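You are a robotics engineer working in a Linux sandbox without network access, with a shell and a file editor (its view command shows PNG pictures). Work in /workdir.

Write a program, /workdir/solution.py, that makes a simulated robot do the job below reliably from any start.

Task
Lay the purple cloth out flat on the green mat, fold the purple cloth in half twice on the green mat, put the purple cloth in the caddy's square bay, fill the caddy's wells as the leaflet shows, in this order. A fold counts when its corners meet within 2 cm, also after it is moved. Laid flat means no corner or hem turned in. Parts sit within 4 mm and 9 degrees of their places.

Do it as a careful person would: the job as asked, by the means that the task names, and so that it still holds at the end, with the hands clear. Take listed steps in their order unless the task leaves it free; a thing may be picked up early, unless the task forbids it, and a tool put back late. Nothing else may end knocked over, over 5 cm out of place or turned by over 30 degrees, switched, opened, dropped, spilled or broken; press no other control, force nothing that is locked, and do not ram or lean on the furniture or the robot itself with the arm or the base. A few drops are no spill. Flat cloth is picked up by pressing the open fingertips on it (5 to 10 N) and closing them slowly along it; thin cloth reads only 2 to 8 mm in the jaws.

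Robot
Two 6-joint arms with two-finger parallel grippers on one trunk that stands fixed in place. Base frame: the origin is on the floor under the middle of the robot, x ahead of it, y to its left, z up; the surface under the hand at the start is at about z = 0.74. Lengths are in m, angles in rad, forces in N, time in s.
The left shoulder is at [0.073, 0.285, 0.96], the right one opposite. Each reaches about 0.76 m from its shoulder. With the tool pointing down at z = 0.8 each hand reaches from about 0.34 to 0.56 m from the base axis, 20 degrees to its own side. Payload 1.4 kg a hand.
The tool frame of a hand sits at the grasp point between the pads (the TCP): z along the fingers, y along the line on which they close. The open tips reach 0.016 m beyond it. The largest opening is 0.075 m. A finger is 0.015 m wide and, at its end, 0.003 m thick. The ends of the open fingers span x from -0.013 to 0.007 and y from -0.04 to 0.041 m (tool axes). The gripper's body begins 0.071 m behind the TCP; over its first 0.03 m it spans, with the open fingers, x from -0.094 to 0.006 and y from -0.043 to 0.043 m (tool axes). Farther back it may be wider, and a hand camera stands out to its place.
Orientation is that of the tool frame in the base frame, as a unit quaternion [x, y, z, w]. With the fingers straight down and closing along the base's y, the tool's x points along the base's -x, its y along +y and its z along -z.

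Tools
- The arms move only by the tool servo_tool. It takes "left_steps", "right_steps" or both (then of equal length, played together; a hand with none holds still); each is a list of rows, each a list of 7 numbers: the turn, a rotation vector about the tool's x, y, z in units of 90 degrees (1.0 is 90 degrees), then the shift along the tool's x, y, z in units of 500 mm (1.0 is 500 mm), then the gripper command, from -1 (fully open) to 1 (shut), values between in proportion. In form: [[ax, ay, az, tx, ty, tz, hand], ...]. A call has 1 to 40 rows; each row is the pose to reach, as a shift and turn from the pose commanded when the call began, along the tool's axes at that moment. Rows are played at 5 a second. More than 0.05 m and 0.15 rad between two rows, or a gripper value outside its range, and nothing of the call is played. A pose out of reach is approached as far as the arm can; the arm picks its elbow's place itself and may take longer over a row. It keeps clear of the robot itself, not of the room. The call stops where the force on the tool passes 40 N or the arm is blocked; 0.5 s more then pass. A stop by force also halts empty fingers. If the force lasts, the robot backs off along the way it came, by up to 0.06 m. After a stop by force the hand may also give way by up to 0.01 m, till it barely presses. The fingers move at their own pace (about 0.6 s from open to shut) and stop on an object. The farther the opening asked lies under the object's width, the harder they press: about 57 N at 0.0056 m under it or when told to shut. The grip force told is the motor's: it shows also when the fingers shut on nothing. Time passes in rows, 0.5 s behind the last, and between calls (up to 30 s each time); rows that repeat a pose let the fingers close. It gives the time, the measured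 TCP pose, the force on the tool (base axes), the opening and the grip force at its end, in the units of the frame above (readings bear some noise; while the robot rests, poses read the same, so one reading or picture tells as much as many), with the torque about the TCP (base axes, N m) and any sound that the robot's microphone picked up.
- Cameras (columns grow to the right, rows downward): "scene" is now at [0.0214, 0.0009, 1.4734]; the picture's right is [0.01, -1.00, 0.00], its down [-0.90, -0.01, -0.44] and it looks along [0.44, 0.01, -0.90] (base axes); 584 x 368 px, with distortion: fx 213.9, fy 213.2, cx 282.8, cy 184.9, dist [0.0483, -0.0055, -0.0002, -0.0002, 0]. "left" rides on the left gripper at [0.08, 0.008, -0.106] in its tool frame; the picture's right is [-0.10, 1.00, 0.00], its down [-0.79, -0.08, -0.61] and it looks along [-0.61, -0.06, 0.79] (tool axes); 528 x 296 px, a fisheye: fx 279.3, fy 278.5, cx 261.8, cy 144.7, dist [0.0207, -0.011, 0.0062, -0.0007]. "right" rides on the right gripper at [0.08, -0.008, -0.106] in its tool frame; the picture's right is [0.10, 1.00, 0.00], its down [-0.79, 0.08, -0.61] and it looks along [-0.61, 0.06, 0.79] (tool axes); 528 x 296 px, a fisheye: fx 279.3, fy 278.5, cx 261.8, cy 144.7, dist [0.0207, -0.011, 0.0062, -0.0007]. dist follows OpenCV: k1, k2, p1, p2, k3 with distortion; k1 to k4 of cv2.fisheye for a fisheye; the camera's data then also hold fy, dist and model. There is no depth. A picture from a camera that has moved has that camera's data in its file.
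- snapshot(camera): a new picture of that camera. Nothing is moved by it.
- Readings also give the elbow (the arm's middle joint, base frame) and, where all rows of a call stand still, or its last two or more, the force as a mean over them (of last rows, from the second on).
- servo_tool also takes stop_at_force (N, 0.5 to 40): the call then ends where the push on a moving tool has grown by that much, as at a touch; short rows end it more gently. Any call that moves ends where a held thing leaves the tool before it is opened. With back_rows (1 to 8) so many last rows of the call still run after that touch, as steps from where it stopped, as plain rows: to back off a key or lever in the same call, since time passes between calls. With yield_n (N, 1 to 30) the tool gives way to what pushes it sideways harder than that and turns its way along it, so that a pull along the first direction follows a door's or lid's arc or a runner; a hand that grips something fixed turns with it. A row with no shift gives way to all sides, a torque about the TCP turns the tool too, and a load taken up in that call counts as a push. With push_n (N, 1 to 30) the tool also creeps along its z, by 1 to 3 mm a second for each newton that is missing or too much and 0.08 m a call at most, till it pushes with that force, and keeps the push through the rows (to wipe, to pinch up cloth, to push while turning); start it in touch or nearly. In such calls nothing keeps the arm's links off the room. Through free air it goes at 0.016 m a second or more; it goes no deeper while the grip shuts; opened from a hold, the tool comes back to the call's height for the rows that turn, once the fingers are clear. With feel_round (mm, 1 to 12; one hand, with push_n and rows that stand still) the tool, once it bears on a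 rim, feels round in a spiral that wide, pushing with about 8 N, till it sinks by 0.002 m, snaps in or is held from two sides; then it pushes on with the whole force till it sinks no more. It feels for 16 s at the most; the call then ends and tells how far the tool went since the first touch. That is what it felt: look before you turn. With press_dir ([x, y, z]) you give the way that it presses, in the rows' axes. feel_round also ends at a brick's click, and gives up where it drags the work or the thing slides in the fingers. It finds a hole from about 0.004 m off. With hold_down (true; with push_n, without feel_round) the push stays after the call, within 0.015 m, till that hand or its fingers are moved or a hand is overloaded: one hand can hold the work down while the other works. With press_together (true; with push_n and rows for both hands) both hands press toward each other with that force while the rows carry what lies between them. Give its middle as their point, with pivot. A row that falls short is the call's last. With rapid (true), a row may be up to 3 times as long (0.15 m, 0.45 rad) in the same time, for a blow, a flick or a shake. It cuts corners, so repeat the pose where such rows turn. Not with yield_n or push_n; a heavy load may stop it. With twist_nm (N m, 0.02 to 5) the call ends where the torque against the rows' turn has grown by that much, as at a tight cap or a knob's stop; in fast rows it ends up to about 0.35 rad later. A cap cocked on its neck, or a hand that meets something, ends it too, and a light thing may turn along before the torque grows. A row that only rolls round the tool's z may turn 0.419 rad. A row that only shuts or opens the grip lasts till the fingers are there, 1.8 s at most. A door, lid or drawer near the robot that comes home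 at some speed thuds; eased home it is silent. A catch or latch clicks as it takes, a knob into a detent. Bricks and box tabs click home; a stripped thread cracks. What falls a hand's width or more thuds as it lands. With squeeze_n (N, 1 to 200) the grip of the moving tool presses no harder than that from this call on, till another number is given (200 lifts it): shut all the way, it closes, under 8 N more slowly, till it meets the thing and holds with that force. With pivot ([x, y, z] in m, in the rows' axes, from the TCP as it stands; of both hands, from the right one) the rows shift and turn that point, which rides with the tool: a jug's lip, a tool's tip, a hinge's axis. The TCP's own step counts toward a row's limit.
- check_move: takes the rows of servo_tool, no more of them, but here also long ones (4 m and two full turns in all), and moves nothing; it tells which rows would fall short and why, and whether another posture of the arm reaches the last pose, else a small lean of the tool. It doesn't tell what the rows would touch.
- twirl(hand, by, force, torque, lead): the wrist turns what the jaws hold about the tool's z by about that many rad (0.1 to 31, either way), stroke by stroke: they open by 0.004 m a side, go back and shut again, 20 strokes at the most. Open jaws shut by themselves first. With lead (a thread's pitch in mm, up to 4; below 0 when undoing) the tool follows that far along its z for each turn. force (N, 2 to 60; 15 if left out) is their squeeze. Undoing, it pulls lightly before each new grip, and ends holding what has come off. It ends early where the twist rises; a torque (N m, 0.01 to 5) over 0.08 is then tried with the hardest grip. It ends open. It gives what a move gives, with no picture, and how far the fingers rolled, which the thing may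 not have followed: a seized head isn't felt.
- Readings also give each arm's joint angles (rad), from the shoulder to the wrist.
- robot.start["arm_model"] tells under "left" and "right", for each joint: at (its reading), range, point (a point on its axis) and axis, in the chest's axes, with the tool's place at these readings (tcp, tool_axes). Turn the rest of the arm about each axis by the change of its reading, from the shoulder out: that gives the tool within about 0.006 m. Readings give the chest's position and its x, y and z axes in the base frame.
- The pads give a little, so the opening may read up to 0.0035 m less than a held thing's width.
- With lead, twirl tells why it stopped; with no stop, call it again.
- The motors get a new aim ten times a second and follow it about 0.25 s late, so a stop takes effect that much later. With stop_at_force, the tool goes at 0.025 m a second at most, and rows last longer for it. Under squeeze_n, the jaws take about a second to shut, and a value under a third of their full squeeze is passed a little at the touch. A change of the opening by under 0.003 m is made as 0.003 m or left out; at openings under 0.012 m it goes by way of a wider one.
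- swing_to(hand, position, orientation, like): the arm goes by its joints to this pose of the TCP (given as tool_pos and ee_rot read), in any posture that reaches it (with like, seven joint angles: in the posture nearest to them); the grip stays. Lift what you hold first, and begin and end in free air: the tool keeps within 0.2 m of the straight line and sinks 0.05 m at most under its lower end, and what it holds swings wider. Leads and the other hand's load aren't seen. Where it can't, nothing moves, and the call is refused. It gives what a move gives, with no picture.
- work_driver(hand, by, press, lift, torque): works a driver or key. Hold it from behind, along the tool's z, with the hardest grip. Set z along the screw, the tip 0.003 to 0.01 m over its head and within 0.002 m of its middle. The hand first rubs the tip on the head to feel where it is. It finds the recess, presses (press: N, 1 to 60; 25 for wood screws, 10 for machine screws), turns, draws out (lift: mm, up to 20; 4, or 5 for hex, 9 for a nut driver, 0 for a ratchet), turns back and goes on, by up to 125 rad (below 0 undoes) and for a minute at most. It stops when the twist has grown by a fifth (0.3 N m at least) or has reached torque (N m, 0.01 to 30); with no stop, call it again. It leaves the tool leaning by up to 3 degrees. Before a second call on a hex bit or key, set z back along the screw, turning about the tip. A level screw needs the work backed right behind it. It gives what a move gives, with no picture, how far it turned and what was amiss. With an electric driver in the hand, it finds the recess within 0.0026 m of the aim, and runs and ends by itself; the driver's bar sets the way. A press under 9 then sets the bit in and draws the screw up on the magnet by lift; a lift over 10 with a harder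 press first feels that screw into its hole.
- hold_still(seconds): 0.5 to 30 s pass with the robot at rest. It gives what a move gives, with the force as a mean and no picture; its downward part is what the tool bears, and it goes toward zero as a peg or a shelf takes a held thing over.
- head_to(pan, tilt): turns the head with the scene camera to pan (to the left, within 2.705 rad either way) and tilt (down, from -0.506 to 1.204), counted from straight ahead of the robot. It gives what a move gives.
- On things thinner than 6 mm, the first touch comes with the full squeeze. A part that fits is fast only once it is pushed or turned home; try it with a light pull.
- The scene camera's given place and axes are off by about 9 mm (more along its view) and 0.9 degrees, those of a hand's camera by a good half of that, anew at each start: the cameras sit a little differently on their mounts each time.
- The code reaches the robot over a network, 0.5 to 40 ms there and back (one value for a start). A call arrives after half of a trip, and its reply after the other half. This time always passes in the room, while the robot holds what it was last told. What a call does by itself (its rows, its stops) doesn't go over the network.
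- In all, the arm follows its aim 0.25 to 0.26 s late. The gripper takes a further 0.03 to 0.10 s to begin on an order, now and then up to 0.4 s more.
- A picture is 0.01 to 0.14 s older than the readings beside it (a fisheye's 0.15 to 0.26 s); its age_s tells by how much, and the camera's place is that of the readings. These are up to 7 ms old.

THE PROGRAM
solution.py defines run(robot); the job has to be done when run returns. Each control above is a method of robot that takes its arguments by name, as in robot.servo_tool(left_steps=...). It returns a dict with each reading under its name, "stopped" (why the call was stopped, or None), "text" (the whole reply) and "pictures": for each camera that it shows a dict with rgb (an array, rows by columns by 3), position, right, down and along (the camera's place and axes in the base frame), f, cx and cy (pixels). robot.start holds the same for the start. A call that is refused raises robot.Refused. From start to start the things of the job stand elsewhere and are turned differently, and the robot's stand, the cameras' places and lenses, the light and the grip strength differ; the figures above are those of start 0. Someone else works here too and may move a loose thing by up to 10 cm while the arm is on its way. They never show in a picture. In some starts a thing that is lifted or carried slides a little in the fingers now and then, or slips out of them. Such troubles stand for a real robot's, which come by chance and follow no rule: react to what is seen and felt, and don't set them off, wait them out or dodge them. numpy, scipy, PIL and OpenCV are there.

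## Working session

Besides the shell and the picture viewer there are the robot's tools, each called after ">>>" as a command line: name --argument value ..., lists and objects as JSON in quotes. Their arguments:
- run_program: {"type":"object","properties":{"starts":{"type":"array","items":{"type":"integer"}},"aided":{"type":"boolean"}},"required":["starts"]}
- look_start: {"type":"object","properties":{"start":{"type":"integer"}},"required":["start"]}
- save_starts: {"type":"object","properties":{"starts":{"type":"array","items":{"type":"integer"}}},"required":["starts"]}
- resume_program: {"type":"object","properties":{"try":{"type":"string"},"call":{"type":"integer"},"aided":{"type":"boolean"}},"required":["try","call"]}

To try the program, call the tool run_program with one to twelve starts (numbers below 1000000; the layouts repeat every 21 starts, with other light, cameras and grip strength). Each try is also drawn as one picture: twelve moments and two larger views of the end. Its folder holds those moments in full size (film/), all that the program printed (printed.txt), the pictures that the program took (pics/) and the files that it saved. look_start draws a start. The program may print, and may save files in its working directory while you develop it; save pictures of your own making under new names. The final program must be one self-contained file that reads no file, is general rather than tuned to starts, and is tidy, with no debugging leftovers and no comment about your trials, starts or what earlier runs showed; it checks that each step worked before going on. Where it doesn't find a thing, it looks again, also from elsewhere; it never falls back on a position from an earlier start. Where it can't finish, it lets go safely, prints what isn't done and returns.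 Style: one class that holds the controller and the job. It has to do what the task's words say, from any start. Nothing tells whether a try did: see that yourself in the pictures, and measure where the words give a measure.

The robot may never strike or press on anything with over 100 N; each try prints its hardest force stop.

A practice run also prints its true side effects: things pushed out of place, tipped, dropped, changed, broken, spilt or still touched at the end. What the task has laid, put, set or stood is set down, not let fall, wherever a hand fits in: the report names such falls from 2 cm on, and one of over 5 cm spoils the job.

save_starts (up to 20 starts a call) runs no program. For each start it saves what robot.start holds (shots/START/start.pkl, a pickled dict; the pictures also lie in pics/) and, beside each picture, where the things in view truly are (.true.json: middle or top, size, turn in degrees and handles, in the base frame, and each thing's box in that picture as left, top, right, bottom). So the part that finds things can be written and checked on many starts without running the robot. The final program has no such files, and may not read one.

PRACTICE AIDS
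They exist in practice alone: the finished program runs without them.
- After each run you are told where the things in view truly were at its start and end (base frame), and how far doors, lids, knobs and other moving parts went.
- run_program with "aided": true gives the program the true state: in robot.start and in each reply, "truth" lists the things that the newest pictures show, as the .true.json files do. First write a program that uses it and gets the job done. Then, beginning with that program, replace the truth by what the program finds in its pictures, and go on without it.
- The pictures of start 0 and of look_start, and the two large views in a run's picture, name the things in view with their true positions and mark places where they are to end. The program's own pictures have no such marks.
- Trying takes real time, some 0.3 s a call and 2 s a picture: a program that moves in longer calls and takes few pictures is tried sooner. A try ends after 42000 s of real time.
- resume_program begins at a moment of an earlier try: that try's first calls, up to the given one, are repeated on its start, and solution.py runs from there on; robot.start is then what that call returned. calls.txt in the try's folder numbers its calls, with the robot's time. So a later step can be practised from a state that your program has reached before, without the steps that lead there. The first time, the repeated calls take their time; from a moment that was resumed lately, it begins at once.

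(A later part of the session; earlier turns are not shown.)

```bash
cd /workdir && sed -n 1,420p src/p4_cloth.py
```

```text
    # ---- Handling the cloth ------------------------------------------------------------
    def survey_cloth(self):
        """The cloth's outline as the head sees it with the hands out of the way."""
        self.park()
        for pan in (0.0, 0.5, -0.5):
            shape = cloth_shape(self.scene(pan), self.mat, np.arange(-0.36, 0.36, 0.002),
                                np.arange(-0.72, 0.4, 0.002), CLOTH_Z)
            if shape is not None and shape.area > 0.005:
                return shape
        raise Trouble("the purple cloth is not to be seen")

    def hover(self, goals, opening, rise=0.06):
        """Brings the hands over their poses from above."""
        self.rise(*goals, z=0.86)
        self.swing({hand: self.reach(hand, at_height(tip, 0.9), axes) for hand, (tip, axes) in goals.items()},
                   dict.fromkeys(goals, opening))
        self.follow({hand: [(tip + rise * UP, axes)] for hand, (tip, axes) in goals.items()}, adapt=True)

    def touch_down(self, goals, force, clear):
        """Lines the fingertips up `clear` over their poses, and sets them down with this force."""
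        above = {hand: (tip + clear * UP, axes) for hand, (tip, axes) in goals.items()}
        self.follow({hand: [pose] for hand, pose in above.items()}, 0.012)
        self.settle({hand: pose[0] for hand, pose in above.items()}, 0.002)
        self.follow({hand: [pose] for hand, pose in goals.items()}, 0.01)
        if force:
            self.press(goals, force)

    def plan_bite(self, hand, edge, closing, depth, tilt, flipped, onward=(), best_lean=0.0):
        """The pose with one fingertip beside the cloth's edge and the other this deep on it, leaning only sideways.

        It is followed by poses for the `onward` stations (point, closing, tilt), which keep the pinched edge level.
        """
        options = []
        for lean, swivel in product(np.arange(-0.8, 0.81, 0.05), (0, 0.15, -0.15, 0.3, -0.3)):
            axes = jaw_axes(closing + swivel, tilt, lean, flipped)
            inner = at_height(edge + depth * towards(closing), MAT_Z + 0.005 * abs(axes[2, 0]) + np.tan(tilt) * (depth + OUTSIDE) / 2)
            poses = [(inner - (depth + OUTSIDE) / 2 * towards(closing + swivel), axes)]
            poses += [(point, about_z(way) @ about_y(tilt - tilted) @ about_z(-closing) @ axes) for point, way, tilted in onward]
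            options.append((abs(lean - best_lean) + 1.5 * abs(swivel), poses))
        return self.choose(hand, options, (depth + OUTSIDE) / np.cos(tilt))[0]

    def bite(self, goals, closing):
        """Pins the cloth with the inner fingertips and slowly brings the outer ones up to them. Gives the pinned spots."""
        self.touch_down(goals, 7.0, 0.018)
        pinned = {}
        for _ in range(3):
            shares = np.r_[np.linspace(0, 1, 2 + int(max(map(self.width, goals)) / 0.007)), 1]
            commands = {}
            for hand in goals:
                tip, axes = self.pose(hand)
                slide = self.width(hand) / 2 * axes[:, 1] * np.sign(axes[:, 1] @ towards(closing))
                pinned.setdefault(hand, tip + slide)
                point, axes, _ = forward(hand, self.command[hand])
                commands[hand] = [inverse(hand, (point + share * slide * [1, 1, 0] + LEAD * towards(closing), axes))[0] for share in shares]
            if self.play(commands, {hand: self.width(hand) * (1 - shares) for hand in goals}, squeeze_n=200):
                break
            self.opening.update({hand: self.width(hand) for hand in goals})
            self.press(goals)
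        return pinned

    def left_behind(self, hand, edge, closing, depth):
        """Whether a layer of the cloth still lies on the mat between `edge` and this depth."""
        view = self.look(hand)
        pixels = project(view, grid((*edge[:2], closing), np.linspace(depth / 2, depth, 8), np.linspace(-0.008, 0.008, 5), CLOTH_Z))
        return (sample(view.purple, pixels) * (1 - sample(view.hidden, pixels, 1))).mean() > 0.4

    def holds_cloth(self, hand):
        return self.opening[hand] == 0 and self.width(hand) > 0.0008

    def carry(self, routes, step=0.02):
        done = self.follow(routes, step, adapt=True)
        if not all(self.holds_cloth(hand) for hand in routes):
            raise Trouble("the cloth slipped out of the fingers")
        if not done:
            raise Trouble("an arm was held up while it carried the cloth")

    def put_down_cloth(self):
        """Lays whatever the hands still hold of the cloth out on the mat and lets go."""
        holding = [hand for hand in SIDE if self.holds_cloth(hand)]
        empty = [hand for hand in SIDE if hand not in holding]
        if empty:
            self.grip({hand: max(0.03, self.opening[hand]) for hand in empty})
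            self.park(*empty)
        if holding:
            routes = {}
            for hand in holding:
                tip, axes = self.pose(hand)
                y = 0.12 * SIDE[hand] * (len(holding) - 1)
                stops = [[0.1, y, tip[2]], [-0.12, y, 0.765]] if tip[2] > 0.82 else [local(at_height(tip, 0.76), self.sheet)]
                routes[hand] = [(place(stop, self.sheet), axes) for stop in stops]
            self.follow(routes, 0.02, adapt=True)
            self.grip({hand: 0.03 for hand in holding}, 3)
            self.park(*holding)

    @contextmanager
    def handling_cloth(self):
        """Frees the hands if the step within fails, so that another can be tried."""
        try:
            yield
        except Trouble as trouble:
            D(trouble)
            self.put_down_cloth()

    # ---- Laying the cloth flat ---------------------------------------------------------
    def touchdown(self, sheet):
        """The farthest place (x and y in `sheet`) from which the hands can start to draw the hanging cloth down."""
        spots = np.array(list(product(np.arange(0, 0.221, 0.005), (0, -0.02, -0.04, 0.02, 0.04), [0])))
        fine = local(place(spots, sheet), self.mat)[:, 0] < np.where(spots[:, 1] < 0, 0.19, 0.235)
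        for hand, side in SIDE.items():
            fine &= np.linalg.norm((place(spots + [0.018, 0.138 * side, 0], sheet) - arm_base(hand))[:, :2], axis=1) < 0.775
        return spots[np.argmax(fine + np.minimum(spots[:, 0], 0.19) + 0.1 * spots[:, 0] - 0.3 * np.abs(spots[:, 1])), :2]

    def best_place(self, half, strains):
        """The frame on the mat, for a cloth of these half sides, at which the strains that it gives are least."""
        frames = [np.r_[place([x, y, 0], self.mat)[:2], self.mat[2] + yaw]
                  for x, y, yaw in product(np.linspace(-0.11, 0.11, 21), np.linspace(-0.055, 0.055, 11), np.linspace(-0.3, 0.3, 7))
                  if (np.abs(about_z(yaw)[:2, :2]) @ half + np.abs([x, y])).max() < MAT_HALF - 0.0145]
        return min(frames, key=lambda frame: np.sum(np.maximum(strains(frame), 0) ** 2) + 0.05 * np.sum((frame - self.mat) ** 2))

    def sheet_strains(self, frame):
        """What makes it hard for the arms to lay the open cloth here, and to take it up again."""
        near = {hand: place([-0.15, 0.15 * side, 0], frame) for hand, side in SIDE.items()}
        run_up, aside = self.touchdown(frame)
        return [0.21 - run_up, 3 * (0.17 - run_up), 0.5 * abs(aside), distance("right", near["right"]) - 0.48,
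                *(weight * (least - point[0]) for point in near.values() for weight, least in ((0.4, 0.3), (8, 0.2)))]

    def strip_strains(self, frame):
        """What makes it hard for the arms to lay the cloth here in the first fold, and to fold it again."""
        start = place([[-STRIP_START, -0.15, 0], [-STRIP_START, 0.15, 0]], frame)
        return [10 * (0.195 - start[:, 0].min()), 5 * (-0.24 - local(start, self.mat)[:, 0].min()),
                2 * (distance("left", place([0, -0.14, 0], frame)) - 0.43), distance("right", place([0, -0.14, 0], frame)) - 0.55]

    def lies_open(self, shape):
        """Whether the cloth lies in one layer, with its near hem stretched out."""
        seen = cloth_box(shape, self.sheet[2])[2]
        return shape.area > 0.82 * CLOTH_SIDE ** 2 and np.linalg.norm(seen[1] - seen[0]) > 0.9 * CLOTH_SIDE

    def lies_flat(self, shape):
        corners = cloth_box(shape, self.sheet[2])[2]
        sides = np.linalg.norm(corners - np.roll(corners, 1, 0), axis=1)
        diagonals = np.linalg.norm(corners[:2] - corners[2:], axis=1) / np.sqrt(2)
        return (min(*sides, *diagonals) > 0.915 * CLOTH_SIDE and shape.area > 0.9 * CLOTH_SIDE ** 2
                and np.abs(local(corners, self.mat)[:, :2]).max() < MAT_HALF)

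    def draw_away(self, shape):
        """Pulls the open cloth by a far corner till the near one is clear of the robot's body. Gives its outline."""
        for _ in range(2):
            sheet, _, seen = cloth_box(shape, self.sheet[2])
            side, near, far = min((1, seen[1], seen[2]), (-1, seen[0], seen[3]), key=lambda entry: entry[1][0])
            lacking = np.interp(abs(near[1]), *NEAREST_CORNER) - near[0]
            if lacking < 0:
                break
            edge, closing = far + 0.012 * unit(near - far), sheet[2] - side * np.pi / 2
            hand, shift = min(SIDE, key=lambda hand: distance(hand, edge)), min(lacking + 0.035, 0.085) * towards(sheet[2] - 0.1 * side)
            goal = {hand: self.plan_bite(hand, edge, closing, CORNER_BITE, 0.1, better_flipped(hand, (edge, closing)))[0]}
            self.hover(goal, CORNER_BITE + OUTSIDE)
            pinned, axes = self.bite(goal, closing)[hand], goal[hand][1]
            self.carry({hand: [(pinned + 0.015 * UP, axes), (pinned + 0.008 * UP + shift, axes)]}, 0.012)
            self.grip({hand: 0.025}, 2)
            shape = self.survey_cloth()
        return shape

    def choose_hem(self, shape):
        """The corners, for the right and the left hand, that most likely end one free hem."""
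        options = []
        for pair in combinations(shape.corners, 2):
            right, left = sorted(pair, key=lambda corner: corner.point @ towards(self.mat[2] + 2.0))
            length = np.linalg.norm(right.point - left.point)
            if abs(length / CLOTH_SIDE - 0.96) < 0.1 and max(distance("right", right.point), distance("left", left.point)) < 0.72:
                shadow = hem_shadow(shape.view, right.point, left.point)
                height = RAISED_Z if shadow > 0.28 else CLOTH_Z
                options.append((shadow - 2 * (right.share + left.share),
                                {"right": corner_at(right, height), "left": corner_at(left, height)}))
        if not options:
            raise Trouble("no free hem of the cloth is to be seen")
        return max(options, key=lambda option: option[0])[1]

    def inspect_corner(self, hand, corner):
        """The corner as the hand sees it from over the cloth, where it stands out against the table."""
        sight = towards(heading(corner.point - corner.eye)) + 0.7 * corner.outward
        roll = np.clip(wrap(heading(sight) - bearing(hand, corner.point)), -1.4, 1.4)
        self.rise(hand)
        self.swing({hand: self.viewpoint(hand, corner.point, 0.24, roll)}, {hand: FULL_OPENING})
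        return corner_near(self.look(hand), corner.point, corner.outward).point

    def plan_scoop(self, hand, point, inward, flipped):
        """The fingertips' way for slipping one finger under a raised corner."""
        options = []
        for swivel, tilt, lean, flip in product((0, -0.25, -0.5, 0.25), (0.7, 0.55, 0.85, 1.0), np.arange(-0.6, 0.61, 0.15), (0, 1)):
            way, end = towards(inward + swivel), point + 0.025 * towards(inward)
            axes = jaw_axes(inward + swivel, tilt, lean, flip)
            middle = 0.015 * axes[:, 1] * np.sign(axes[:, 1] @ way)
            poses = [(end - back * way + lift * UP + middle, axes) for back, lift in
                     ((0.036, 0.012), (0.036, -0.013), (0.016, -0.013), (0.016, 0.006), (0.002, 0.006))]
            room = self.clearance(poses[1], 0.03)[1]
            options.append((np.hypot(swivel, tilt - 0.7) + 2.5 * abs(lean) + 60 * max(0.015 - room, 0) + (flip != flipped), poses, flip))
        return self.choose(hand, options, 0.03, room=(-1, 0.002))

    def plan_nip(self, hand, tip, closing, flipped):
        """The most upright pose in which the hand can come down on `tip`."""
        options = []
        for swivel, lean, aside, flip in product((0, 0.2, -0.2, 0.4, -0.4), np.arange(0, 1.1, 0.05), (0, 0.5, -0.5, 1, -1), (0, 1)):
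            axes = turn(lean * towards(bearing(hand, tip) + aside - np.pi / 2)) @ jaw_axes(closing + swivel, 0, 0, flip)
            options.append((abs(swivel) + lean + abs(axes[2, 1]) + 0.3 * (flip != flipped), [(tip, axes), (tip + 0.05 * UP, axes)], flip))
        return self.choose(hand, options, 0.04)

    def scoop_corner(self, hand, poses):
        """Slips one finger under a corner that lies on other layers, and shuts the other on it."""
        self.hover({hand: poses[0]}, 0.03, rise=0.03)
        self.look(hand)
        self.follow({hand: poses[:1]}, 0.012)
        self.settle({hand: poses[0][0]}, 0.002)
        self.follow({hand: poses[1:]}, 0.006)
        self.grip({hand: 0.0}, 4, squeeze_n=200)

    def nip_corner(self, hand, pose, raised):
        """Takes a corner from above, with the fingers centred on the cloth's tip if that stands up."""
        tip, axes = pose
        self.hover({hand: pose}, 0.042)
        view, offsets = self.look(hand), np.outer(np.arange(-0.03, 0.031, 0.001), unit(axes[:, 1] * [1, 1, 0]))
        across = sample(view.purple, project(view, tip + 0.01 * UP + offsets))
        if across.sum() < 6:
            raise Trouble("a corner of the cloth is not where it was expected")
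        tip = tip + raised * across @ offsets / across.sum()
        self.touch_down({hand: (tip, axes)}, 0 if raised else 7.0, 0.028)
        self.grip({hand: 0.0}, 4, squeeze_n=200)

    def take_corner(self, hand, corner, facing):
        """Takes hold of a hem's corner. Gives the fingertips' offset from it, their spot on the hem and the hand's flip."""
        inward, closing, drawn_in = {"left": (-1.2, 0.2, 0.024), "right": (0.7, 0.5, -0.01)}[hand]
        point = self.inspect_corner(hand, corner)
        raised, offset = point[2] > CLOTH_Z + 0.005, None
        flipped = better_flipped(hand, (point, facing + closing), (place([-0.13, 0.14 * SIDE[hand], 0], self.sheet), self.sheet[2]))
        if raised and hand == "right":
            with suppress(Trouble):
                poses, flipped = self.plan_scoop(hand, point, facing + closing, flipped)
                self.scoop_corner(hand, poses)
                offset = self.pose(hand)[0] - point
        if offset is None:
            offset = (0.012 if raised else 0.017) * towards(facing + inward)
            tip = at_height(point + offset, RAISED_Z - 0.016 if raised else MAT_Z)
            poses, flipped = self.plan_nip(hand, tip, facing + closing, flipped)
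            self.nip_corner(hand, poses[0], raised)
        if not self.holds_cloth(hand):
            raise Trouble(f"the {hand} hand missed its corner of the cloth")
        return offset, hem_spot(hand, offset + drawn_in * towards(facing), facing), flipped

    def carry_hem(self, hold, frame, stations, slack=-0.001):
        """Carries the hem's middle through stations: x and z in `frame`, the hands' tilt, and y if it is not 0."""
        routes = {hand: [(place([x, sum(y) - slack * SIDE[hand], z] + spot, frame), jaw_axes(frame[2], tilt, SPLAY * SIDE[hand], flipped))
                         for x, z, tilt, *y in stations] for hand, (spot, flipped) in hold.items()}
        self.carry(routes)
        return {hand: route[-1][0] for hand, route in routes.items()}

    def make_room(self, pivot):
        """Leans the left hand, and swings its corner about the hem's other end, till the right arm can pass."""
        tip, axes = self.pose("left")
        line = towards(bearing("right", pivot))
        share = np.clip((0.21 - (tip - pivot) @ np.cross(UP, line)) / 0.08, 0, 1)
        if share > 0.2:
            goal = at_height(pivot + about_z(-0.16 * share) @ (tip - pivot) * 0.98, tip[2] + 0.03)
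            self.carry({"left": [(tip + 0.025 * UP, axes), (goal, turn(-0.4 * share * line) @ axes)]})

    def take_free_hem(self, hem):
        """Takes the crumpled cloth by the ends of one hem. Gives how the hands hold it, and the hem's frame."""
        facing, hold, corners = heading(hem["left"].point - hem["right"].point) - np.pi / 2, {}, {}
        for hand in SIDE:
            offset, *hold[hand] = self.take_corner(hand, hem[hand], facing)
            if hand == "left":
                self.make_room(hem["right"].point)
            corners[hand] = self.pose(hand)[0] - offset
        return hold, hem_frame(corners)

    def take_near_hem(self, shape):
        """Takes the open cloth by its near corners. Gives how the hands hold it, and the hem's frame."""
        sheet, _, seen = cloth_box(self.draw_away(shape), self.sheet[2])
        corners = {"right": seen[0], "left": seen[1]}
        facing = hem_frame(corners)[2]
        flips = {hand: better_flipped(hand, (corners[hand], facing)) for hand in SIDE}

        def bites():
            return {hand: self.plan_bite(hand, corners[hand] - 0.011 * towards(facing + side * np.pi / 2),
                                         facing, CORNER_BITE, 0.1, flips[hand], best_lean=SPLAY * side)[0] for hand, side in SIDE.items()}

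        self.hover(bites(), CORNER_BITE + OUTSIDE)
        corners = {hand: corner_near(self.look(hand), corners[hand], towards(facing + side * 0.75 * np.pi)).point
                   for hand, side in SIDE.items()}
        pinned = self.bite(bites(), facing)
        return {hand: (hem_spot(hand, pinned[hand] - corners[hand], facing) - [0.008, 0, 0], flips[hand]) for hand in SIDE}, hem_frame(corners)

    def spread(self, hold, start):
        """Lifts the cloth by one hem till it hangs open, and draws it down onto the mat."""
        sheet = self.sheet
        start[2] = sheet[2] + wrap(start[2] - sheet[2])
        for gone, turned, z, tilt in ((0.15, 0.15, 0.86, 0.1), (0.5, 0.55, 0.97, 0.4), (1, 1, 1.07, 0.4)):
            self.carry_hem(hold, start + (sheet - start) * [gone, gone, turned], [(0, z, tilt)], 0.005)
        run_up, aside = self.touchdown(sheet)
        self.carry_hem(hold, sheet, [(run_up, 1.045, 0.8, aside)])
        self.reply = self.robot.hold_still(seconds=1.0)
        tips = self.carry_hem(hold, sheet, [(run_up - share * (run_up + 0.146), z, 0.8 - 0.4 * share, aside * max(1 - share / 0.8, 0))
                                            for share, z in ((0.3, 0.995), (0.57, 0.94), (0.79, 0.87), (0.92, 0.81), (1, 0.753))])
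        self.settle({hand: tip + 0.008 * SIDE[hand] * towards(sheet[2] + np.pi / 2) for hand, tip in tips.items()}, 0.003, 1)
        self.grip({hand: 0.03 for hand in SIDE}, 3)

    # ---- Folding and stowing -----------------------------------------------------------
    def fold_first(self, hold, start):
        """Lifts the near hem, lays the hanging cloth down from its other hem and brings the hems together."""
        strip = self.best_place([0.085, 0.155], self.strip_strains)
        frame = np.r_[place([-STRIP_START, 0, 0], strip)[:2], strip[2]]
        self.carry_hem(hold, start, [(0, 0.8, 0.3)], 0.003)
        self.carry_hem(hold, frame, [(0.11, 1.05, 0.3), (0, 1.045, 0.3)])
        self.reply = self.robot.hold_still(seconds=1.0)
        self.carry_hem(hold, frame, [(0.115, 0.99, 0.2), (0.225, 0.935, 0.2), (0.235, 0.89, 0.2), (0.17, 0.86, 0.3)])
        hem = hem_frame({hand: corner_near(self.look(hand), place([0.08, 0.15 * side, CLOTH_Z], frame),
                                           towards(frame[2] + side * 0.75 * np.pi), 0.07).point for hand, side in SIDE.items()})
        # Wide jaws hold a pleat, which unrolls towards the robot when they open.
        hold = {hand: (spot + [np.interp(self.width(hand), (0.003, 0.0043), (0, 0.01)), 0.005, 0], flipped)
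                for hand, (spot, flipped) in hold.items()}
        self.settle(self.carry_hem(hold, hem, [(0.068, 0.818, 0.4), (0.025, 0.778, 0.4), (0, 0.758, 0.4)]), 0.002, 2)
        self.grip({hand: 0.025 for hand in SIDE}, 2)
        self.folds = 1

    def fold_second(self, shape):
        """Takes both layers at the strip's right end and lays them over onto its left end."""
        hand, (strip, _, seen) = "left", cloth_box(shape, self.mat[2])
        closing = strip[2] + np.pi / 2
        flipped = better_flipped(hand, ((seen[0] + seen[3]) / 2, closing), ((seen[1] + seen[2]) / 2, closing))
        ends = []
        for corner, side in ((seen[1], 1), (seen[0], -1)):
            self.hover({hand: (corner - 0.005 * towards(strip[2]), jaw_axes(closing, 0, 0, flipped))}, 0.034 + OUTSIDE, rise=0.08)
            ends.append(outer_corner(self.look(hand), at_height(corner, 0.747), strip[2], side))
        way = unit(ends[0] - ends[1])
        closing, edge = heading(way), ends[1] + 0.058 * np.cross(way, UP)
        start = self.bite({hand: self.plan_bite(hand, edge, closing, 0.034, 0.1, flipped)[0]}, closing)[hand]
        span = ends[0] - ends[1] - 2 * ((start - edge) @ way) * way - 0.003 * np.cross(way, UP)
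        route = [(start + share * span + height * UP, jaw_axes(closing, tilt, 0, flipped)) for share, height, tilt in
                 ((0, 0.008, 0.1), (0.08, 0.065, 0.1), (0.31, 0.118, -0.05), (0.55, 0.134, -0.4),
                  (0.8, 0.1, -0.85), (0.97, 0.052, -1.1), (1.04, 0.018, -1.1))]
        self.lift_layers(hand, route[:3], edge, closing, 0.024)
        self.carry({hand: route[3:]})
        self.settle({hand: route[-1][0]}, 0.002, 2)
        self.slip_out(hand)
        self.folds = 2

    def slip_out(self, hand):
        """Lets go of the cloth and draws the fingers back along themselves."""
        self.grip({hand: 0.03}, 3)
        tip, axes = self.pose(hand)
        self.follow({hand: [(tip - 0.04 * axes[:, 2], axes)]}, 0.015, adapt=True)

    def lift_layers(self, hand, route, edge, closing, depth):
        """Lifts the pinched layers along `route`, and lays them back if one of them stays on the mat."""
        self.carry({hand: route[1:]})
        if self.left_behind(hand, edge, closing, depth):
            self.carry({hand: route[-2::-1]})
            self.grip({hand: 0.03}, 3)
            raise Trouble("the fingers missed a layer of the cloth")

    def stow(self, shape):
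        """Draws the folded cloth by its closed edge into the bay, or first to where the right hand reaches it."""
        stack, size, _ = cloth_box(shape, self.mat[2])
        edge = place([0, -size[1] / 2, STACK_Z], stack)
        hand = "right" if distance("right", edge) < 0.63 else "left"
        self.swing({hand: self.viewpoint(hand, edge, 0.28)}, {hand: FULL_OPENING})
        seen = cloth_box(cloth_near(self.look(hand), at_height(stack, STACK_Z), 0.15), stack[2])[2]
        edge, closing = seen[0] + (0.5 + STOW_ASIDE / 0.15) * (seen[3] - seen[0]), heading(seen[3] - seen[0]) + np.pi / 2
        bay = np.r_[place(at_height(BAY_MIDDLE + [STOW_ASIDE, 0], 0), self.caddy)[:2], self.caddy[2]]
        start = local(edge + STACK_BITE * towards(closing), bay)
        if hand == "left":
            track, heights = towing_track(start, closing - bay[2], [-0.07, 0.225], 0), ((0.225, 0.26), (0.76, 0.768))
        else:
            track = towing_track(start, closing - bay[2], [0, STACK_BITE - 0.078], 0.5)
            heights = (-0.055, -0.025, 0.04, 0.14, 0.26), (0.77, 0.786, 0.8, 0.8, 0.772)
        onward = [(place([x, y, np.interp(y, *heights)], bay), bay[2] + trailing, STACK_TILT + 0.1) for x, y, trailing in track]
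        pose, *route = self.plan_bite(hand, edge, closing, STACK_BITE, STACK_TILT, better_flipped(hand, (edge, closing), onward[-1][:2]), onward)
        self.hover({hand: pose}, (STACK_BITE + OUTSIDE) / np.cos(STACK_TILT))
        pinned = self.bite({hand: pose}, closing)[hand]
        self.carry({hand: [(at_height(pinned, 0.765), pose[1])] + route}, 0.015)
        self.settle({hand: route[-1][0]}, 0.003, 1)
        self.slip_out(hand)

    def looks_folded(self, shape):
        """Whether the outline is that of the cloth after the folds that were made."""
        size = cloth_box(shape, self.mat[2])[1]
        return (self.folds > 0 and np.abs(size - [0.165, 0.3 if self.folds == 1 else 0.165]).max() < 0.035
                and shape.area > 0.8 * size.prod())

    def lay_flat(self):
        """Spreads the cloth till it is seen to lie flat on the mat. Gives its outline."""
        for _ in range(7):
            shape = self.survey_cloth()
            if self.lies_flat(shape):
                return shape
            with self.handling_cloth():
                self.spread(*self.take_near_hem(shape) if self.lies_open(shape) else self.take_free_hem(self.choose_hem(shape)))
        raise Trouble("the cloth could not be laid flat")

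    def pack_cloth(self):
        """Lays, folds and stows the cloth, each time going on from the state in which it is seen."""
        shape = self.lay_flat()
        for _ in range(10):
            if not self.looks_folded(shape):
                self.folds = 0
                if not self.lies_open(shape):
                    shape = self.lay_flat()
            with self.handling_cloth():
                if self.folds == 0:
                    self.fold_first(*self.take_near_hem(shape))
                elif self.folds == 1:
                    self.fold_second(shape)
                elif local(shape.middle, self.caddy)[1] > CADDY_HALF[1]:
                    self.stow(shape)
                else:
                    return shape
            shape = self.survey_cloth()
        raise Trouble("the cloth could not be folded and stowed")
```

```bash
cd /workdir && cat src/p3_ctl.py src/p3z_world.py
```

```text
class Packer:
    """Controls the two arms and does the job with them."""

    def __init__(self, robot):
        self.robot = robot
        self.reply = robot.start
        self.command = {hand: self.joints(hand) for hand in SIDE}
        self.adrift = set(SIDE)
        self.opening = {hand: FULL_OPENING for hand in SIDE}
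        self.errors = {hand: np.zeros(len(ARM_SPREAD)) for hand in SIDE}
        self.mount = {hand: camera_on_tool(hand, np.zeros(6)) for hand in SIDE}
        self.sightings = {hand: [] for hand in SIDE}
        self.scene_change = np.zeros(6)
        self.pan = self.gaze = None
        self.mat = self.sheet = None
        self.caddy = None
        self.folds = 0
        self.poses, self.held = {}, {}
        self.seated, self.ruled_out = [], []

    # ---- Moving the arms ---------------------------------------------------------------
    def read_pose(self, hand):
        return (np.array(self.reply[hand + "_tool_pos"], float),
                Rotation.from_quat(self.reply[hand + "_ee_rot"]).as_matrix())

    def joints(self, hand):
        return inverse(hand, self.read_pose(hand))[0]

    def pose(self, hand):
        """The true place of the fingertips and the tool's true axes, as far as they are known."""
        point, axes = true_pose(hand, self.joints(hand), self.errors[hand])
        return point + axes @ TIP, axes

    def width(self, hand):
        return self.reply[hand + "_gripper_width"]

    def solve(self, hand, pose):
        """The joint readings at which the fingertips are truly at `pose`, and the reach left over."""
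        goal = reading = pose[0] - pose[1] @ TIP, pose[1]
        for _ in range(3):
            q = inverse(hand, reading)[0]
            read, true = forward(hand, q), true_pose(hand, q, self.errors[hand])
            reading = goal[0] + read[0] - true[0], read[1] @ true[1].T @ goal[1]
        return inverse(hand, reading)

    def reach(self, hand, tip, axes, spare=0.08, give=0.0):
        """The pose with the fingertips at `tip` that the arm can take with the least change of `axes`.

        Where no axes will do, the tips may fall short by up to `give`.
        """
        q = self.solve(hand, (tip, axes))[0]
        read, true = forward(hand, q), true_pose(hand, q, self.errors[hand])
        across, stretch = towards(bearing(hand, tip) - np.pi / 2), unit(np.cross(axes[:, 2], tip - arm_base(hand)))
        for lean, hinge in product(np.arange(0, 1.5, 0.02), (stretch, -across, across, towards(np.pi / 2))):
            trial = turn(lean * hinge) @ axes
            for _ in range(2):
                q, margin = inverse(hand, (tip - trial @ TIP + read[0] - true[0], read[1] @ true[1].T @ trial))
                trial = trial @ about_z(SIDE[hand] * (q[5] - np.clip(q[5], -MOST_ROLL, MOST_ROLL)))
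            if margin > spare - 0.05 and self.solve(hand, (tip, trial))[1] > spare:
                return tip, trial
        if give > 0:
            return self.reach(hand, tip + 0.006 * unit(arm_base(hand) + [0.3, 0, 0] - tip), axes, spare, give - 0.006)
        raise Trouble(f"the {hand} hand cannot reach {np.round(tip, 2).tolist()}")

    def choose(self, hand, options, opening, moved=(), room=(-1, 0.004)):
        """The cheapest of these options (cost, poses, ...) whose poses the arm reaches with room for fingers and hand."""
        for option in sorted(options, key=lambda option: option[0]):
            if all(inverse(hand, (pose[0] - pose[1] @ TIP, pose[1]))[1] > -0.2 and self.solve(hand, pose)[1] > 0.1
                   and np.greater(self.clearance(pose, opening, moved), room).all() for pose in option[1]):
                return option[1:]
        raise Trouble(f"the {hand} hand has no pose with enough room")

    def play(self, commands, openings=None, **options):
        """Plays equally long lists of joint commands. Tells whether they ran to their end."""
        count = len(next(iter(commands.values())))
        table = {hand: np.c_[np.r_[[self.command[hand]], rows],
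                             np.r_[self.opening[hand],
                                   np.broadcast_to((openings or {}).get(hand, self.opening[hand]), count)]]
                 for hand, rows in commands.items()}
        strides = np.zeros(count)
        for hand, rows in table.items():
            poses = [forward(hand, row)[:2] for row in rows]
            strides = np.maximum(strides, [stride(a, b, 0.047, 0.142) for a, b in zip(poses, poses[1:])])
        times = np.concatenate([np.linspace(i, i + 1, int(size) + 2)[1:] for i, size in enumerate(strides)])
        for chunk in np.array_split(times, (len(times) + 39) // 40):
            steps = {}
            for hand, rows in table.items():
                point, axes, _ = forward(hand, self.command[hand])
                rows = np.array([np.interp(chunk, np.arange(count + 1), column) for column in rows.T]).T
                steps[hand + "_steps"] = [
                    np.r_[turn_of(axes.T @ pose[1]) / (np.pi / 2), axes.T @ (pose[0] - point) / 0.5,
                          np.clip(1 - 2 * row[6] / FULL_OPENING, -1, 1)].tolist()
                    for row, pose in ((row, forward(hand, row)) for row in rows)]
                self.command[hand], self.opening[hand] = rows[-1, :6], rows[-1, 6]
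            self.reply = self.robot.servo_tool(**steps, **options)
            cut_short = self.reply["stopped"] or any("out of reach" in key for key in self.reply)
            if cut_short or "push_n" in options:
                self.command.update({hand: self.joints(hand) for hand in commands})
                self.adrift |= set(commands)
            if cut_short:
                return False
        return True

    def drive(self, paths, openings=None, rest=0, **options):
        """Takes the joints along their paths, leading each by as much as its friction holds it back."""
        commands = {}
        for hand, path in paths.items():
            last = self.joints(hand)
            lead, commands[hand] = self.command[hand] - last, []
            limits = np.clip(lead, -1.7 * JOINT_LAG, -JOINT_LAG), np.clip(lead, JOINT_LAG, 1.7 * JOINT_LAG)
            for q in list(path) + [path[-1]] * rest:
                lead, last = np.clip(lead + 3 * (q - last), *limits), q
                commands[hand].append(q + lead)
        return self.play(commands, openings, **options)

    def follow(self, routes, step=0.03, openings=None, rest=0, adapt=False, **options):
        """Moves the fingertips in straight lines, the hands passing their n-th poses together.

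        With `adapt` the hands lean and roll away from the given axes where their reach calls for it.
        """
        paths, last = {hand: [] for hand in routes}, {hand: self.pose(hand) for hand in routes}
        for stage in zip(*routes.values()):
            goals = dict(zip(routes, stage))
            count = 1 + int(max(stride(last[hand], goals[hand], step, min(0.12, 6 * step)) for hand in goals))
            for hand, goal in goals.items():
                poses = [between(last[hand], goal, (i + 1) / count) for i in range(count)]
                paths[hand] += [self.solve(hand, self.reach(hand, *pose, give=0.03) if adapt else pose)[0]
                                for pose in poses]
            last = goals
        return self.drive(paths, openings, rest, **options)

    def swing(self, goals, openings=None, rest=0):
        """Moves the hands through free air, each joint turning evenly."""
        ends = {hand: (self.joints(hand), self.solve(hand, goal)[0]) for hand, goal in goals.items()}
        count = 1
        for hand in goals:
            poses = [forward(hand, q)[:2] for q in np.linspace(*ends[hand], 9)]
            count = max(count, 1 + int(8 * max(stride(a, b, 0.045, 0.135) for a, b in zip(poses, poses[1:]))))
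        return self.drive({hand: np.linspace(*ends[hand], count + 1)[1:] for hand in goals}, openings, rest)

    def settle(self, goals, tolerance=0.0015, tries=3):
        """Works off what the joints' friction leaves between the fingertips and their goal points."""
        for _ in range(tries):
            commands = {}
            for hand, goal in goals.items():
                miss, (point, axes), q = goal - self.pose(hand)[0], self.read_pose(hand), self.joints(hand)
                if np.linalg.norm(miss) > tolerance:
                    change = inverse(hand, (point + miss, axes))[0] - q
                    slack = np.maximum(JOINT_LAG - np.sign(change) * (self.command[hand] - q), 0)
                    commands[hand] = [self.command[hand] + change + 0.8 * slack * np.clip(change / 0.002, -1, 1)]
            if not commands or not self.play(commands):
                return

    def press(self, hands, force=7.0):
        """Lowers fingertips that are about to touch till they bear on what lies under them."""
        heights = {hand: np.inf for hand in hands}
        for _ in range(8):
            commands = {}
            for hand, before in heights.items():
                heights[hand], push = self.pose(hand)[0][2], self.reply[hand + "_force"][2]
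                if push < force or (push < 2 * force and before - heights[hand] > 0.0012):
                    point, axes, _ = forward(hand, self.command[hand])
                    depth = np.clip(0.0015 * (force - push), 0.003, 0.008)
                    commands[hand] = [inverse(hand, (point - depth * UP, axes))[0]]
            if not commands or not self.play(commands):
                return

    def grip(self, openings, rows=1, **options):
        widths = {hand: np.linspace(self.opening[hand], end, rows + 1)[1:] for hand, end in openings.items()}
        return self.play({hand: [self.command[hand]] * rows for hand in openings}, widths, **options)

    def rise(self, *hands, z=0.9):
        """Lifts the hands clear, and there pins down any command that a stop has left unknown."""
        poses = {hand: self.pose(hand) for hand in hands}
        routes = {hand: [(at_height(tip, z), axes)] for hand, (tip, axes) in poses.items() if tip[2] < z - 0.01}
        if routes:
            self.follow(routes, 0.03, adapt=True)
        for hand in sorted(self.adrift & set(hands)):
            q = self.joints(hand)
            with suppress(self.robot.Refused):
                self.reply = self.robot.swing_to(
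                    hand=hand, position=list(self.reply[hand + "_tool_pos"]),
                    orientation=list(self.reply[hand + "_ee_rot"]), like=list(self.reply[hand + "_joint angles"]))
                self.command[hand] = q
                self.adrift.remove(hand)

    def park(self, *hands):
        """Takes the hands out of the scene camera's sight."""
        hands = hands or tuple(SIDE)
        self.rise(*hands)
        self.swing({hand: (arm_base(hand) + [0.02, 0.23 * SIDE[hand], 0.015], tool_axes(1.48 * SIDE[hand], 0.1))
                    for hand in hands}, {hand: FULL_OPENING for hand in hands})

    # ---- Looking -----------------------------------------------------------------------
    def snapshot(self, camera):
        view = make_view(self.robot.snapshot(camera=camera)["pictures"][camera])
        if camera in SIDE:
            read_axes = view.pose[1] @ camera_on_tool(camera, np.zeros(6))[1].T
            view.joints, view.opening = inverse(camera, (self.read_pose(camera)[0], read_axes))[0], self.width(camera)
        return view

    def landmarks(self, eye, things):
        edges = mat_edges(self.mat) if "mat" in things else []
        if "caddy" in things and np.linalg.norm(eye[:2] - self.caddy[:2]) < 0.42:
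            edges += caddy_edges(self.caddy, eye, self.seated)
        return edges

    def turn_head(self, pan):
        if pan != self.pan:
            self.robot.head_to(pan=float(pan), tilt=1.0)
            self.reply, self.pan = self.robot.hold_still(seconds=0.5), pan

    def scene(self, aside=0.0):
        """A picture from the head, registered on the mat."""
        self.turn_head(self.gaze + aside)
        view = self.snapshot("scene")
        given = view.pose

        def pose_for(change):
            return compose(given, nudged((np.zeros(3), np.eye(3)), self.scene_change + change))

        change, _, count = fit_edges(view, pose_for, lambda eye: mat_edges(self.mat),
                                     np.array([0.002] * 3 + [0.004] * 3), (4, 2.5))
        view.pose = pose_for(change if count > 30 else np.zeros(6))
        return view

    def look(self, hand, things=("mat", "caddy")):
        """A picture from a resting hand, registered on the edges of these things."""
        self.reply = self.robot.hold_still(seconds=0.5)
        view = self.snapshot(hand)
        self.register(hand, view, things)
        return view

    def register(self, hand, view, things, coarse=False):
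        """Finds the hand's true pose from its picture, and learns the arm's errors from it."""
        mount = self.mount[hand]
        tool, fingers = true_pose(hand, view.joints, self.errors[hand]), hand_mask(view, mount, view.opening)
        view.pose = compose(tool, mount)
        view.hidden = np.max([fingers] + [part_mask(view, part, compose(tool, (foot + TIP, axes))) for part, (foot, axes) in self.held.items()]
                             + [part_mask(view, part, pose) / 2 for part, pose in self.poses.items() if part not in self.held], 0)
        spread, reaches, rings = np.array([0.003] * 3 + [0.007] * 3), (7, 4, 2.5), 1 if "mat" in things else 2
        if coarse:
            spread, reaches, rings = np.array([0.015] * 3 + [0.05] * 3), (45, 30, 18, 10, 6, 3, 2.5), 0
        change, weight, view.support = search_edges(view, lambda change: compose(nudged(tool, change), mount),
                                                    lambda eye: self.landmarks(eye, things), spread, reaches, rings)
        view.tool, view.hidden = nudged(tool, change), fingers
        view.pose = compose(view.tool, mount)
        if view.support >= 25:
            certainty = np.linalg.inv(4 * np.linalg.inv(weight + np.diag(spread ** -2.0) / 50)
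                                      + np.diag([0.0008] * 3 + [0.002] * 3) ** 2)
            self.sightings[hand].append((view.joints, view.tool, np.linalg.cholesky(certainty).T))
            self.fit_arm(hand)

    def fit_arm(self, hand):
        """Fits the arm's errors to its sightings, most closely in postures like the last one."""
        errors, last = self.errors[hand], self.sightings[hand][-1][0]
        for _ in range(3):
            slopes, misses = [np.diag(1 / ARM_SPREAD)], [-errors / ARM_SPREAD]
            for q, seen, weight in self.sightings[hand][-40:]:
                pose, slope = true_pose(hand, q, errors, slopes=True)
                miss = weight @ np.r_[seen[0] - pose[0], turn_of(seen[1] @ pose[1].T)]
                trust = 1 / np.sqrt(1 + miss @ miss / 12) / np.hypot(1, np.linalg.norm(q - last) / 0.3)
                slopes.append(trust * weight @ slope)
                misses.append(trust * miss)
            errors = errors + np.linalg.lstsq(np.concatenate(slopes), np.concatenate(misses), rcond=None)[0]
        self.errors[hand] = errors

    def viewpoint(self, hand, target, away=0.3, roll=0.0, lowest=0.865, slant=0.0):
        """A reachable pose from which the hand's camera sees `target` just clear of the fingertips."""
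        facing, (eye, lens) = bearing(hand, target), self.mount[hand]
        sight, options = unit(lens @ [0, -0.27, 1]), []
        for swivel, lean in product((0, 0.5, -0.5, 1, -1), np.arange(-0.7, 0.75, 0.05)):
            axes = tool_axes(facing, lean, roll + swivel)
            cost = abs(np.arccos(-(axes @ sight)[2]) - slant) + abs(swivel)
            options += [(cost + 3 * extra, (target - axes @ (eye + (away + extra) * sight - TIP), axes))
                        for extra in np.arange(0, 0.2, 0.02)]
        for _, pose in sorted(options, key=lambda option: option[0]):
            if pose[0][2] >= lowest and distance(hand, pose[0]) > 0.15 and inverse(hand, (pose[0] - pose[1] @ TIP, pose[1]))[1] > 0.25:
                return pose
        raise Trouble(f"the {hand} hand cannot look at {np.round(target, 2).tolist()}")

    def find_mat(self):
        """Turns the head till the mat is found, then centres it between mat and caddy."""
        for pan in (0.0, 0.6, -0.6):
            self.turn_head(pan)
            view = self.snapshot("scene")
            steps = np.arange(-1.0, 1.0, 0.004)
            points = grid((0, 0, 0), steps[steps > 0.05], steps, MAT_Z)
            green = cv2.morphologyEx((sample(view.green, project(view, points)) > 0.5).astype(np.uint8),
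                                     cv2.MORPH_OPEN, np.ones((5, 5), np.uint8))
            count, labels, stats, _ = cv2.connectedComponentsWithStats(green)
            if count < 2 or stats[1:, 4].max() * 0.004 ** 2 < 0.08:
                continue
            patch = points[labels == 1 + stats[1:, 4].argmax()]
            yaw = wrap(np.radians(cv2.minAreaRect(patch[:, :2].astype(np.float32))[2]), np.pi / 2)
            square = local(patch, (0, 0, yaw))
            middle = place([square[:, 0].max() - MAT_HALF, square[:, 1].min() + MAT_HALF, 0], (0, 0, yaw))
            self.mat = np.r_[middle[:2], yaw]
            self.gaze = heading(place([0, -0.2, TABLE_Z], self.mat))
            self.turn_head(self.gaze)
            view = self.snapshot("scene")
            given, frame = view.pose, self.mat

            def pose_for(change):
                eye, axes = compose(given, nudged((np.zeros(3), np.eye(3)), change))
                moved = frame + change[6:]
                return place(local(eye, moved), frame), about_z(-change[8]) @ axes

            change, _, count = fit_edges(view, pose_for, lambda eye: mat_edges(frame),
                                         np.array([0.007] * 3 + [0.01] * 3 + [0.05, 0.05, 0.1]), (12, 7, 4, 2.5))
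            if count > 60:
                self.mat, self.scene_change = frame + change[6:], change[:6]
                return
        raise Trouble("the green mat is not to be seen")

    def calibrate(self, hand):
        """Learns how the camera sits on the hand and how the arm errs, from views of the mat."""
        corner = place([-0.08, -0.1 if hand == "left" else -0.22, MAT_Z], self.mat)
        shots = [(corner, 0.36, 0.0, 0.6), (corner, 0.36, 1.0, 0.6), (corner, 0.36, -1.0, 0.6),
                 (place([0.18, -0.2, MAT_Z], self.mat), 0.3, 0.0, 0.8),
                 (place([0.16, 0.16 if hand == "left" else -0.2, MAT_Z], self.mat), 0.3, 0.5 * SIDE[hand], 0.5),
                 (place([-0.15, -0.2, MAT_Z], self.mat), 0.3, -0.4, 0.3)]
        views = []
        for target, away, roll, slant in shots:
            with suppress(Trouble):
                pose = self.viewpoint(hand, target, away, roll, 0.885, slant)
                self.swing({hand: pose}, {hand: 0.0 if len(views) % 2 else FULL_OPENING}, rest=2)
                views.append(self.snapshot(hand))
        shift, spread = np.zeros(6), np.array([0.004] * 3 + [0.006] * 3)
        for reach in (22, 12, 6, 3, 2):
            matches = [(view, *match_edges(view, finger_edges(view.opening), reach, camera_on_tool(hand, shift)))
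                       for view in views]

            def misfit(trial):
                mount = camera_on_tool(hand, trial)
                return np.concatenate([((project(view, points, mount) - pixels) * normals).sum(1) * 4 / reach
                                       for view, points, pixels, normals in matches] + [trial / spread])

            shift = least_squares(misfit, shift, loss="soft_l1", x_scale=spread).x
        self.mount[hand] = camera_on_tool(hand, shift)
        for coarse in (True, True, False):
            self.sightings[hand] = []
            for view in views:
                self.register(hand, view, ("mat",), coarse)
        if len(self.sightings[hand]) < 3:
            raise Trouble(f"the {hand} hand's camera does not find the mat")

    # ---- The things on the table -------------------------------------------------------
    def fit_caddy(self, view, reaches, rings=0):
        """Moves the caddy's frame onto its edges in a picture."""
        frame, given = self.caddy, view.pose

        def pose_for(change):
            return place(local(given[0], frame + change), frame), about_z(-change[2]) @ given[1]

        change, _, count = search_edges(view, pose_for, lambda eye: caddy_edges(frame, eye, self.seated),
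                                        np.array([0.008, 0.008, 0.05]), reaches, rings)
        if count >= 20:
            self.caddy = frame + change
        self.poses.update({part: (self.well(part), np.eye(3)) for part in self.seated})

    def measure_caddy(self):
        """Refines the caddy's frame in a hand picture that also shows the mat."""
        self.rise("right")
        self.swing({"right": self.viewpoint("right", place([0, CADDY_HALF[1], WALL_Z], self.caddy), 0.38, 0, 0.885, 0.4)})
        view = self.look("right", ("mat",))
        self.fit_caddy(view, (9, 5, 2.5), 4)
        self.register("right", view, ("mat", "caddy"))
        self.fit_caddy(view, (2.5,))

    def well(self, part):
        return place(at_height(WELLS[part.well], WELL_Z), self.caddy)

    def survey_table(self):
        """Finds the caddy and the loose parts from the head."""
        self.park()
        for aside in (0.0, -0.5, 0.4):
            view = self.scene(aside)
            guess = caddy_guess(view, self.mat)
            if guess is not None:
                if self.caddy is None or (np.abs(guess - self.caddy) > [0.018, 0.018, 0.1]).any():
                    self.caddy = guess
                    self.fit_caddy(view, (3, 2.5, 2.5), 4)
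                    self.measure_caddy()
                self.find_parts(view)
                return view
        raise Trouble("the caddy is not to be seen")

    def table_spots(self, step):
        """The spots on the table, short of the leaflet, at which a part may be."""
        spots = grid(self.mat, np.arange(-0.274, 0.2, step), np.arange(-0.76, 0.22, step), TABLE_Z).reshape(-1, 3)
        return spots[gap_to_box(local(spots, self.caddy), *LEAFLET_ROOM) > 0.01]

    def resting(self, part, spots):
        """The spots at the height at which the part rests there: on the table, on the caddy or in a well."""
        inside = local(spots, self.caddy)[:, :2]
        wells = np.delete(WELLS, [other.well for other in self.seated], 0)
        wells = wells[wells[:, 2] > part.radius]
        heights = np.select([(cdist(inside, wells[:, :2]) < wells[:, 2] - part.radius + 0.002).any(1),
                             gap_to_box(inside, -CADDY_HALF, CADDY_HALF) > 0, inside[:, 1] > BAY_MIDDLE[1] - BAY_HALF],
                            [WELL_Z, TABLE_Z, STACK_Z], BLOCK_Z)
        return np.c_[spots[:, :2], heights]

    def find_parts(self, view):
        """Gives each loose part the pose in which it fits the picture best, the clearest part first."""
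        table, guesses = self.table_spots(0.004), {}
        for part in self.loose():
            misses, spots = [spot for missed, spot in self.ruled_out if missed is part], self.resting(part, table)
            spots = spots if misses else spots[spots[:, 2] == TABLE_Z]
            guesses[part] = misfits, _, _ = part_guesses([view], part, spots, np.arange(0, 6.2, 0.35) if misses else ())
            if part in self.poses:
                misfits += np.interp(np.linalg.norm((spots - spot_under(part, self.poses[part]))[:, :2], axis=1),
                                     [0.005, 0.02, 0.12, 0.3], [0, 0.02, 0.04, 0.08])
            for spot in misses[1:]:
                misfits += 0.06 * (np.linalg.norm(spots - spot, axis=1) < 0.025)
        for part in self.seated + [None] * len(guesses):
            if part is None:
                part = min(guesses, key=lambda part: guesses[part][0].min())
                misfits, feet, postures = guesses.pop(part)
                posture, spot = np.unravel_index(misfits.argmin(), misfits.shape)
                self.poses[part] = feet[posture][spot], postures[posture]
            for other, (misfits, feet, postures) in guesses.items():
                for row, foot, axes in zip(misfits, feet, postures):
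                    core = foot + np.array([0.15, 0.5, 0.85])[:, None, None] * other.height * axes[:, 2]
                    row[gap_to_part(core, part, self.poses[part]).min(0) < other.radius - 0.006] = 1

    def loose(self):
        return [part for part in PARTS if part not in self.seated]

    def clearance(self, pose, opening, moved=()):
        """How far the fingers, and how far the rest of the hand, stay from the things on the table.

        `moved` gives the pose of a part that is between the fingers.
        """
        gaps, moved = [], dict(moved)
        for points, fingers in zip(hand_points(round(opening, 3)), (True, False)):
            points = pose[0] + points @ pose[1].T
            inside = local(points, self.caddy)
            top = [CADDY_HALF[0], BAY_MIDDLE[1] - BAY_HALF, BLOCK_Z] if fingers else [*CADDY_HALF, WALL_Z]
            gap = [gap_to_box(inside, [*-CADDY_HALF, 0], top), points[:, 2] - TABLE_Z + fingers,
                   gap_to_box(inside - np.outer(inside[:, 2] - TABLE_Z, [0.35, 0, 0]), *LEAFLET_ROOM)]
            gap += [gap_to_part(points, part, pose) for part, pose in {**self.poses, **moved}.items() if not (fingers and part in moved)]
            gaps.append(np.min(gap))
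        return gaps
```

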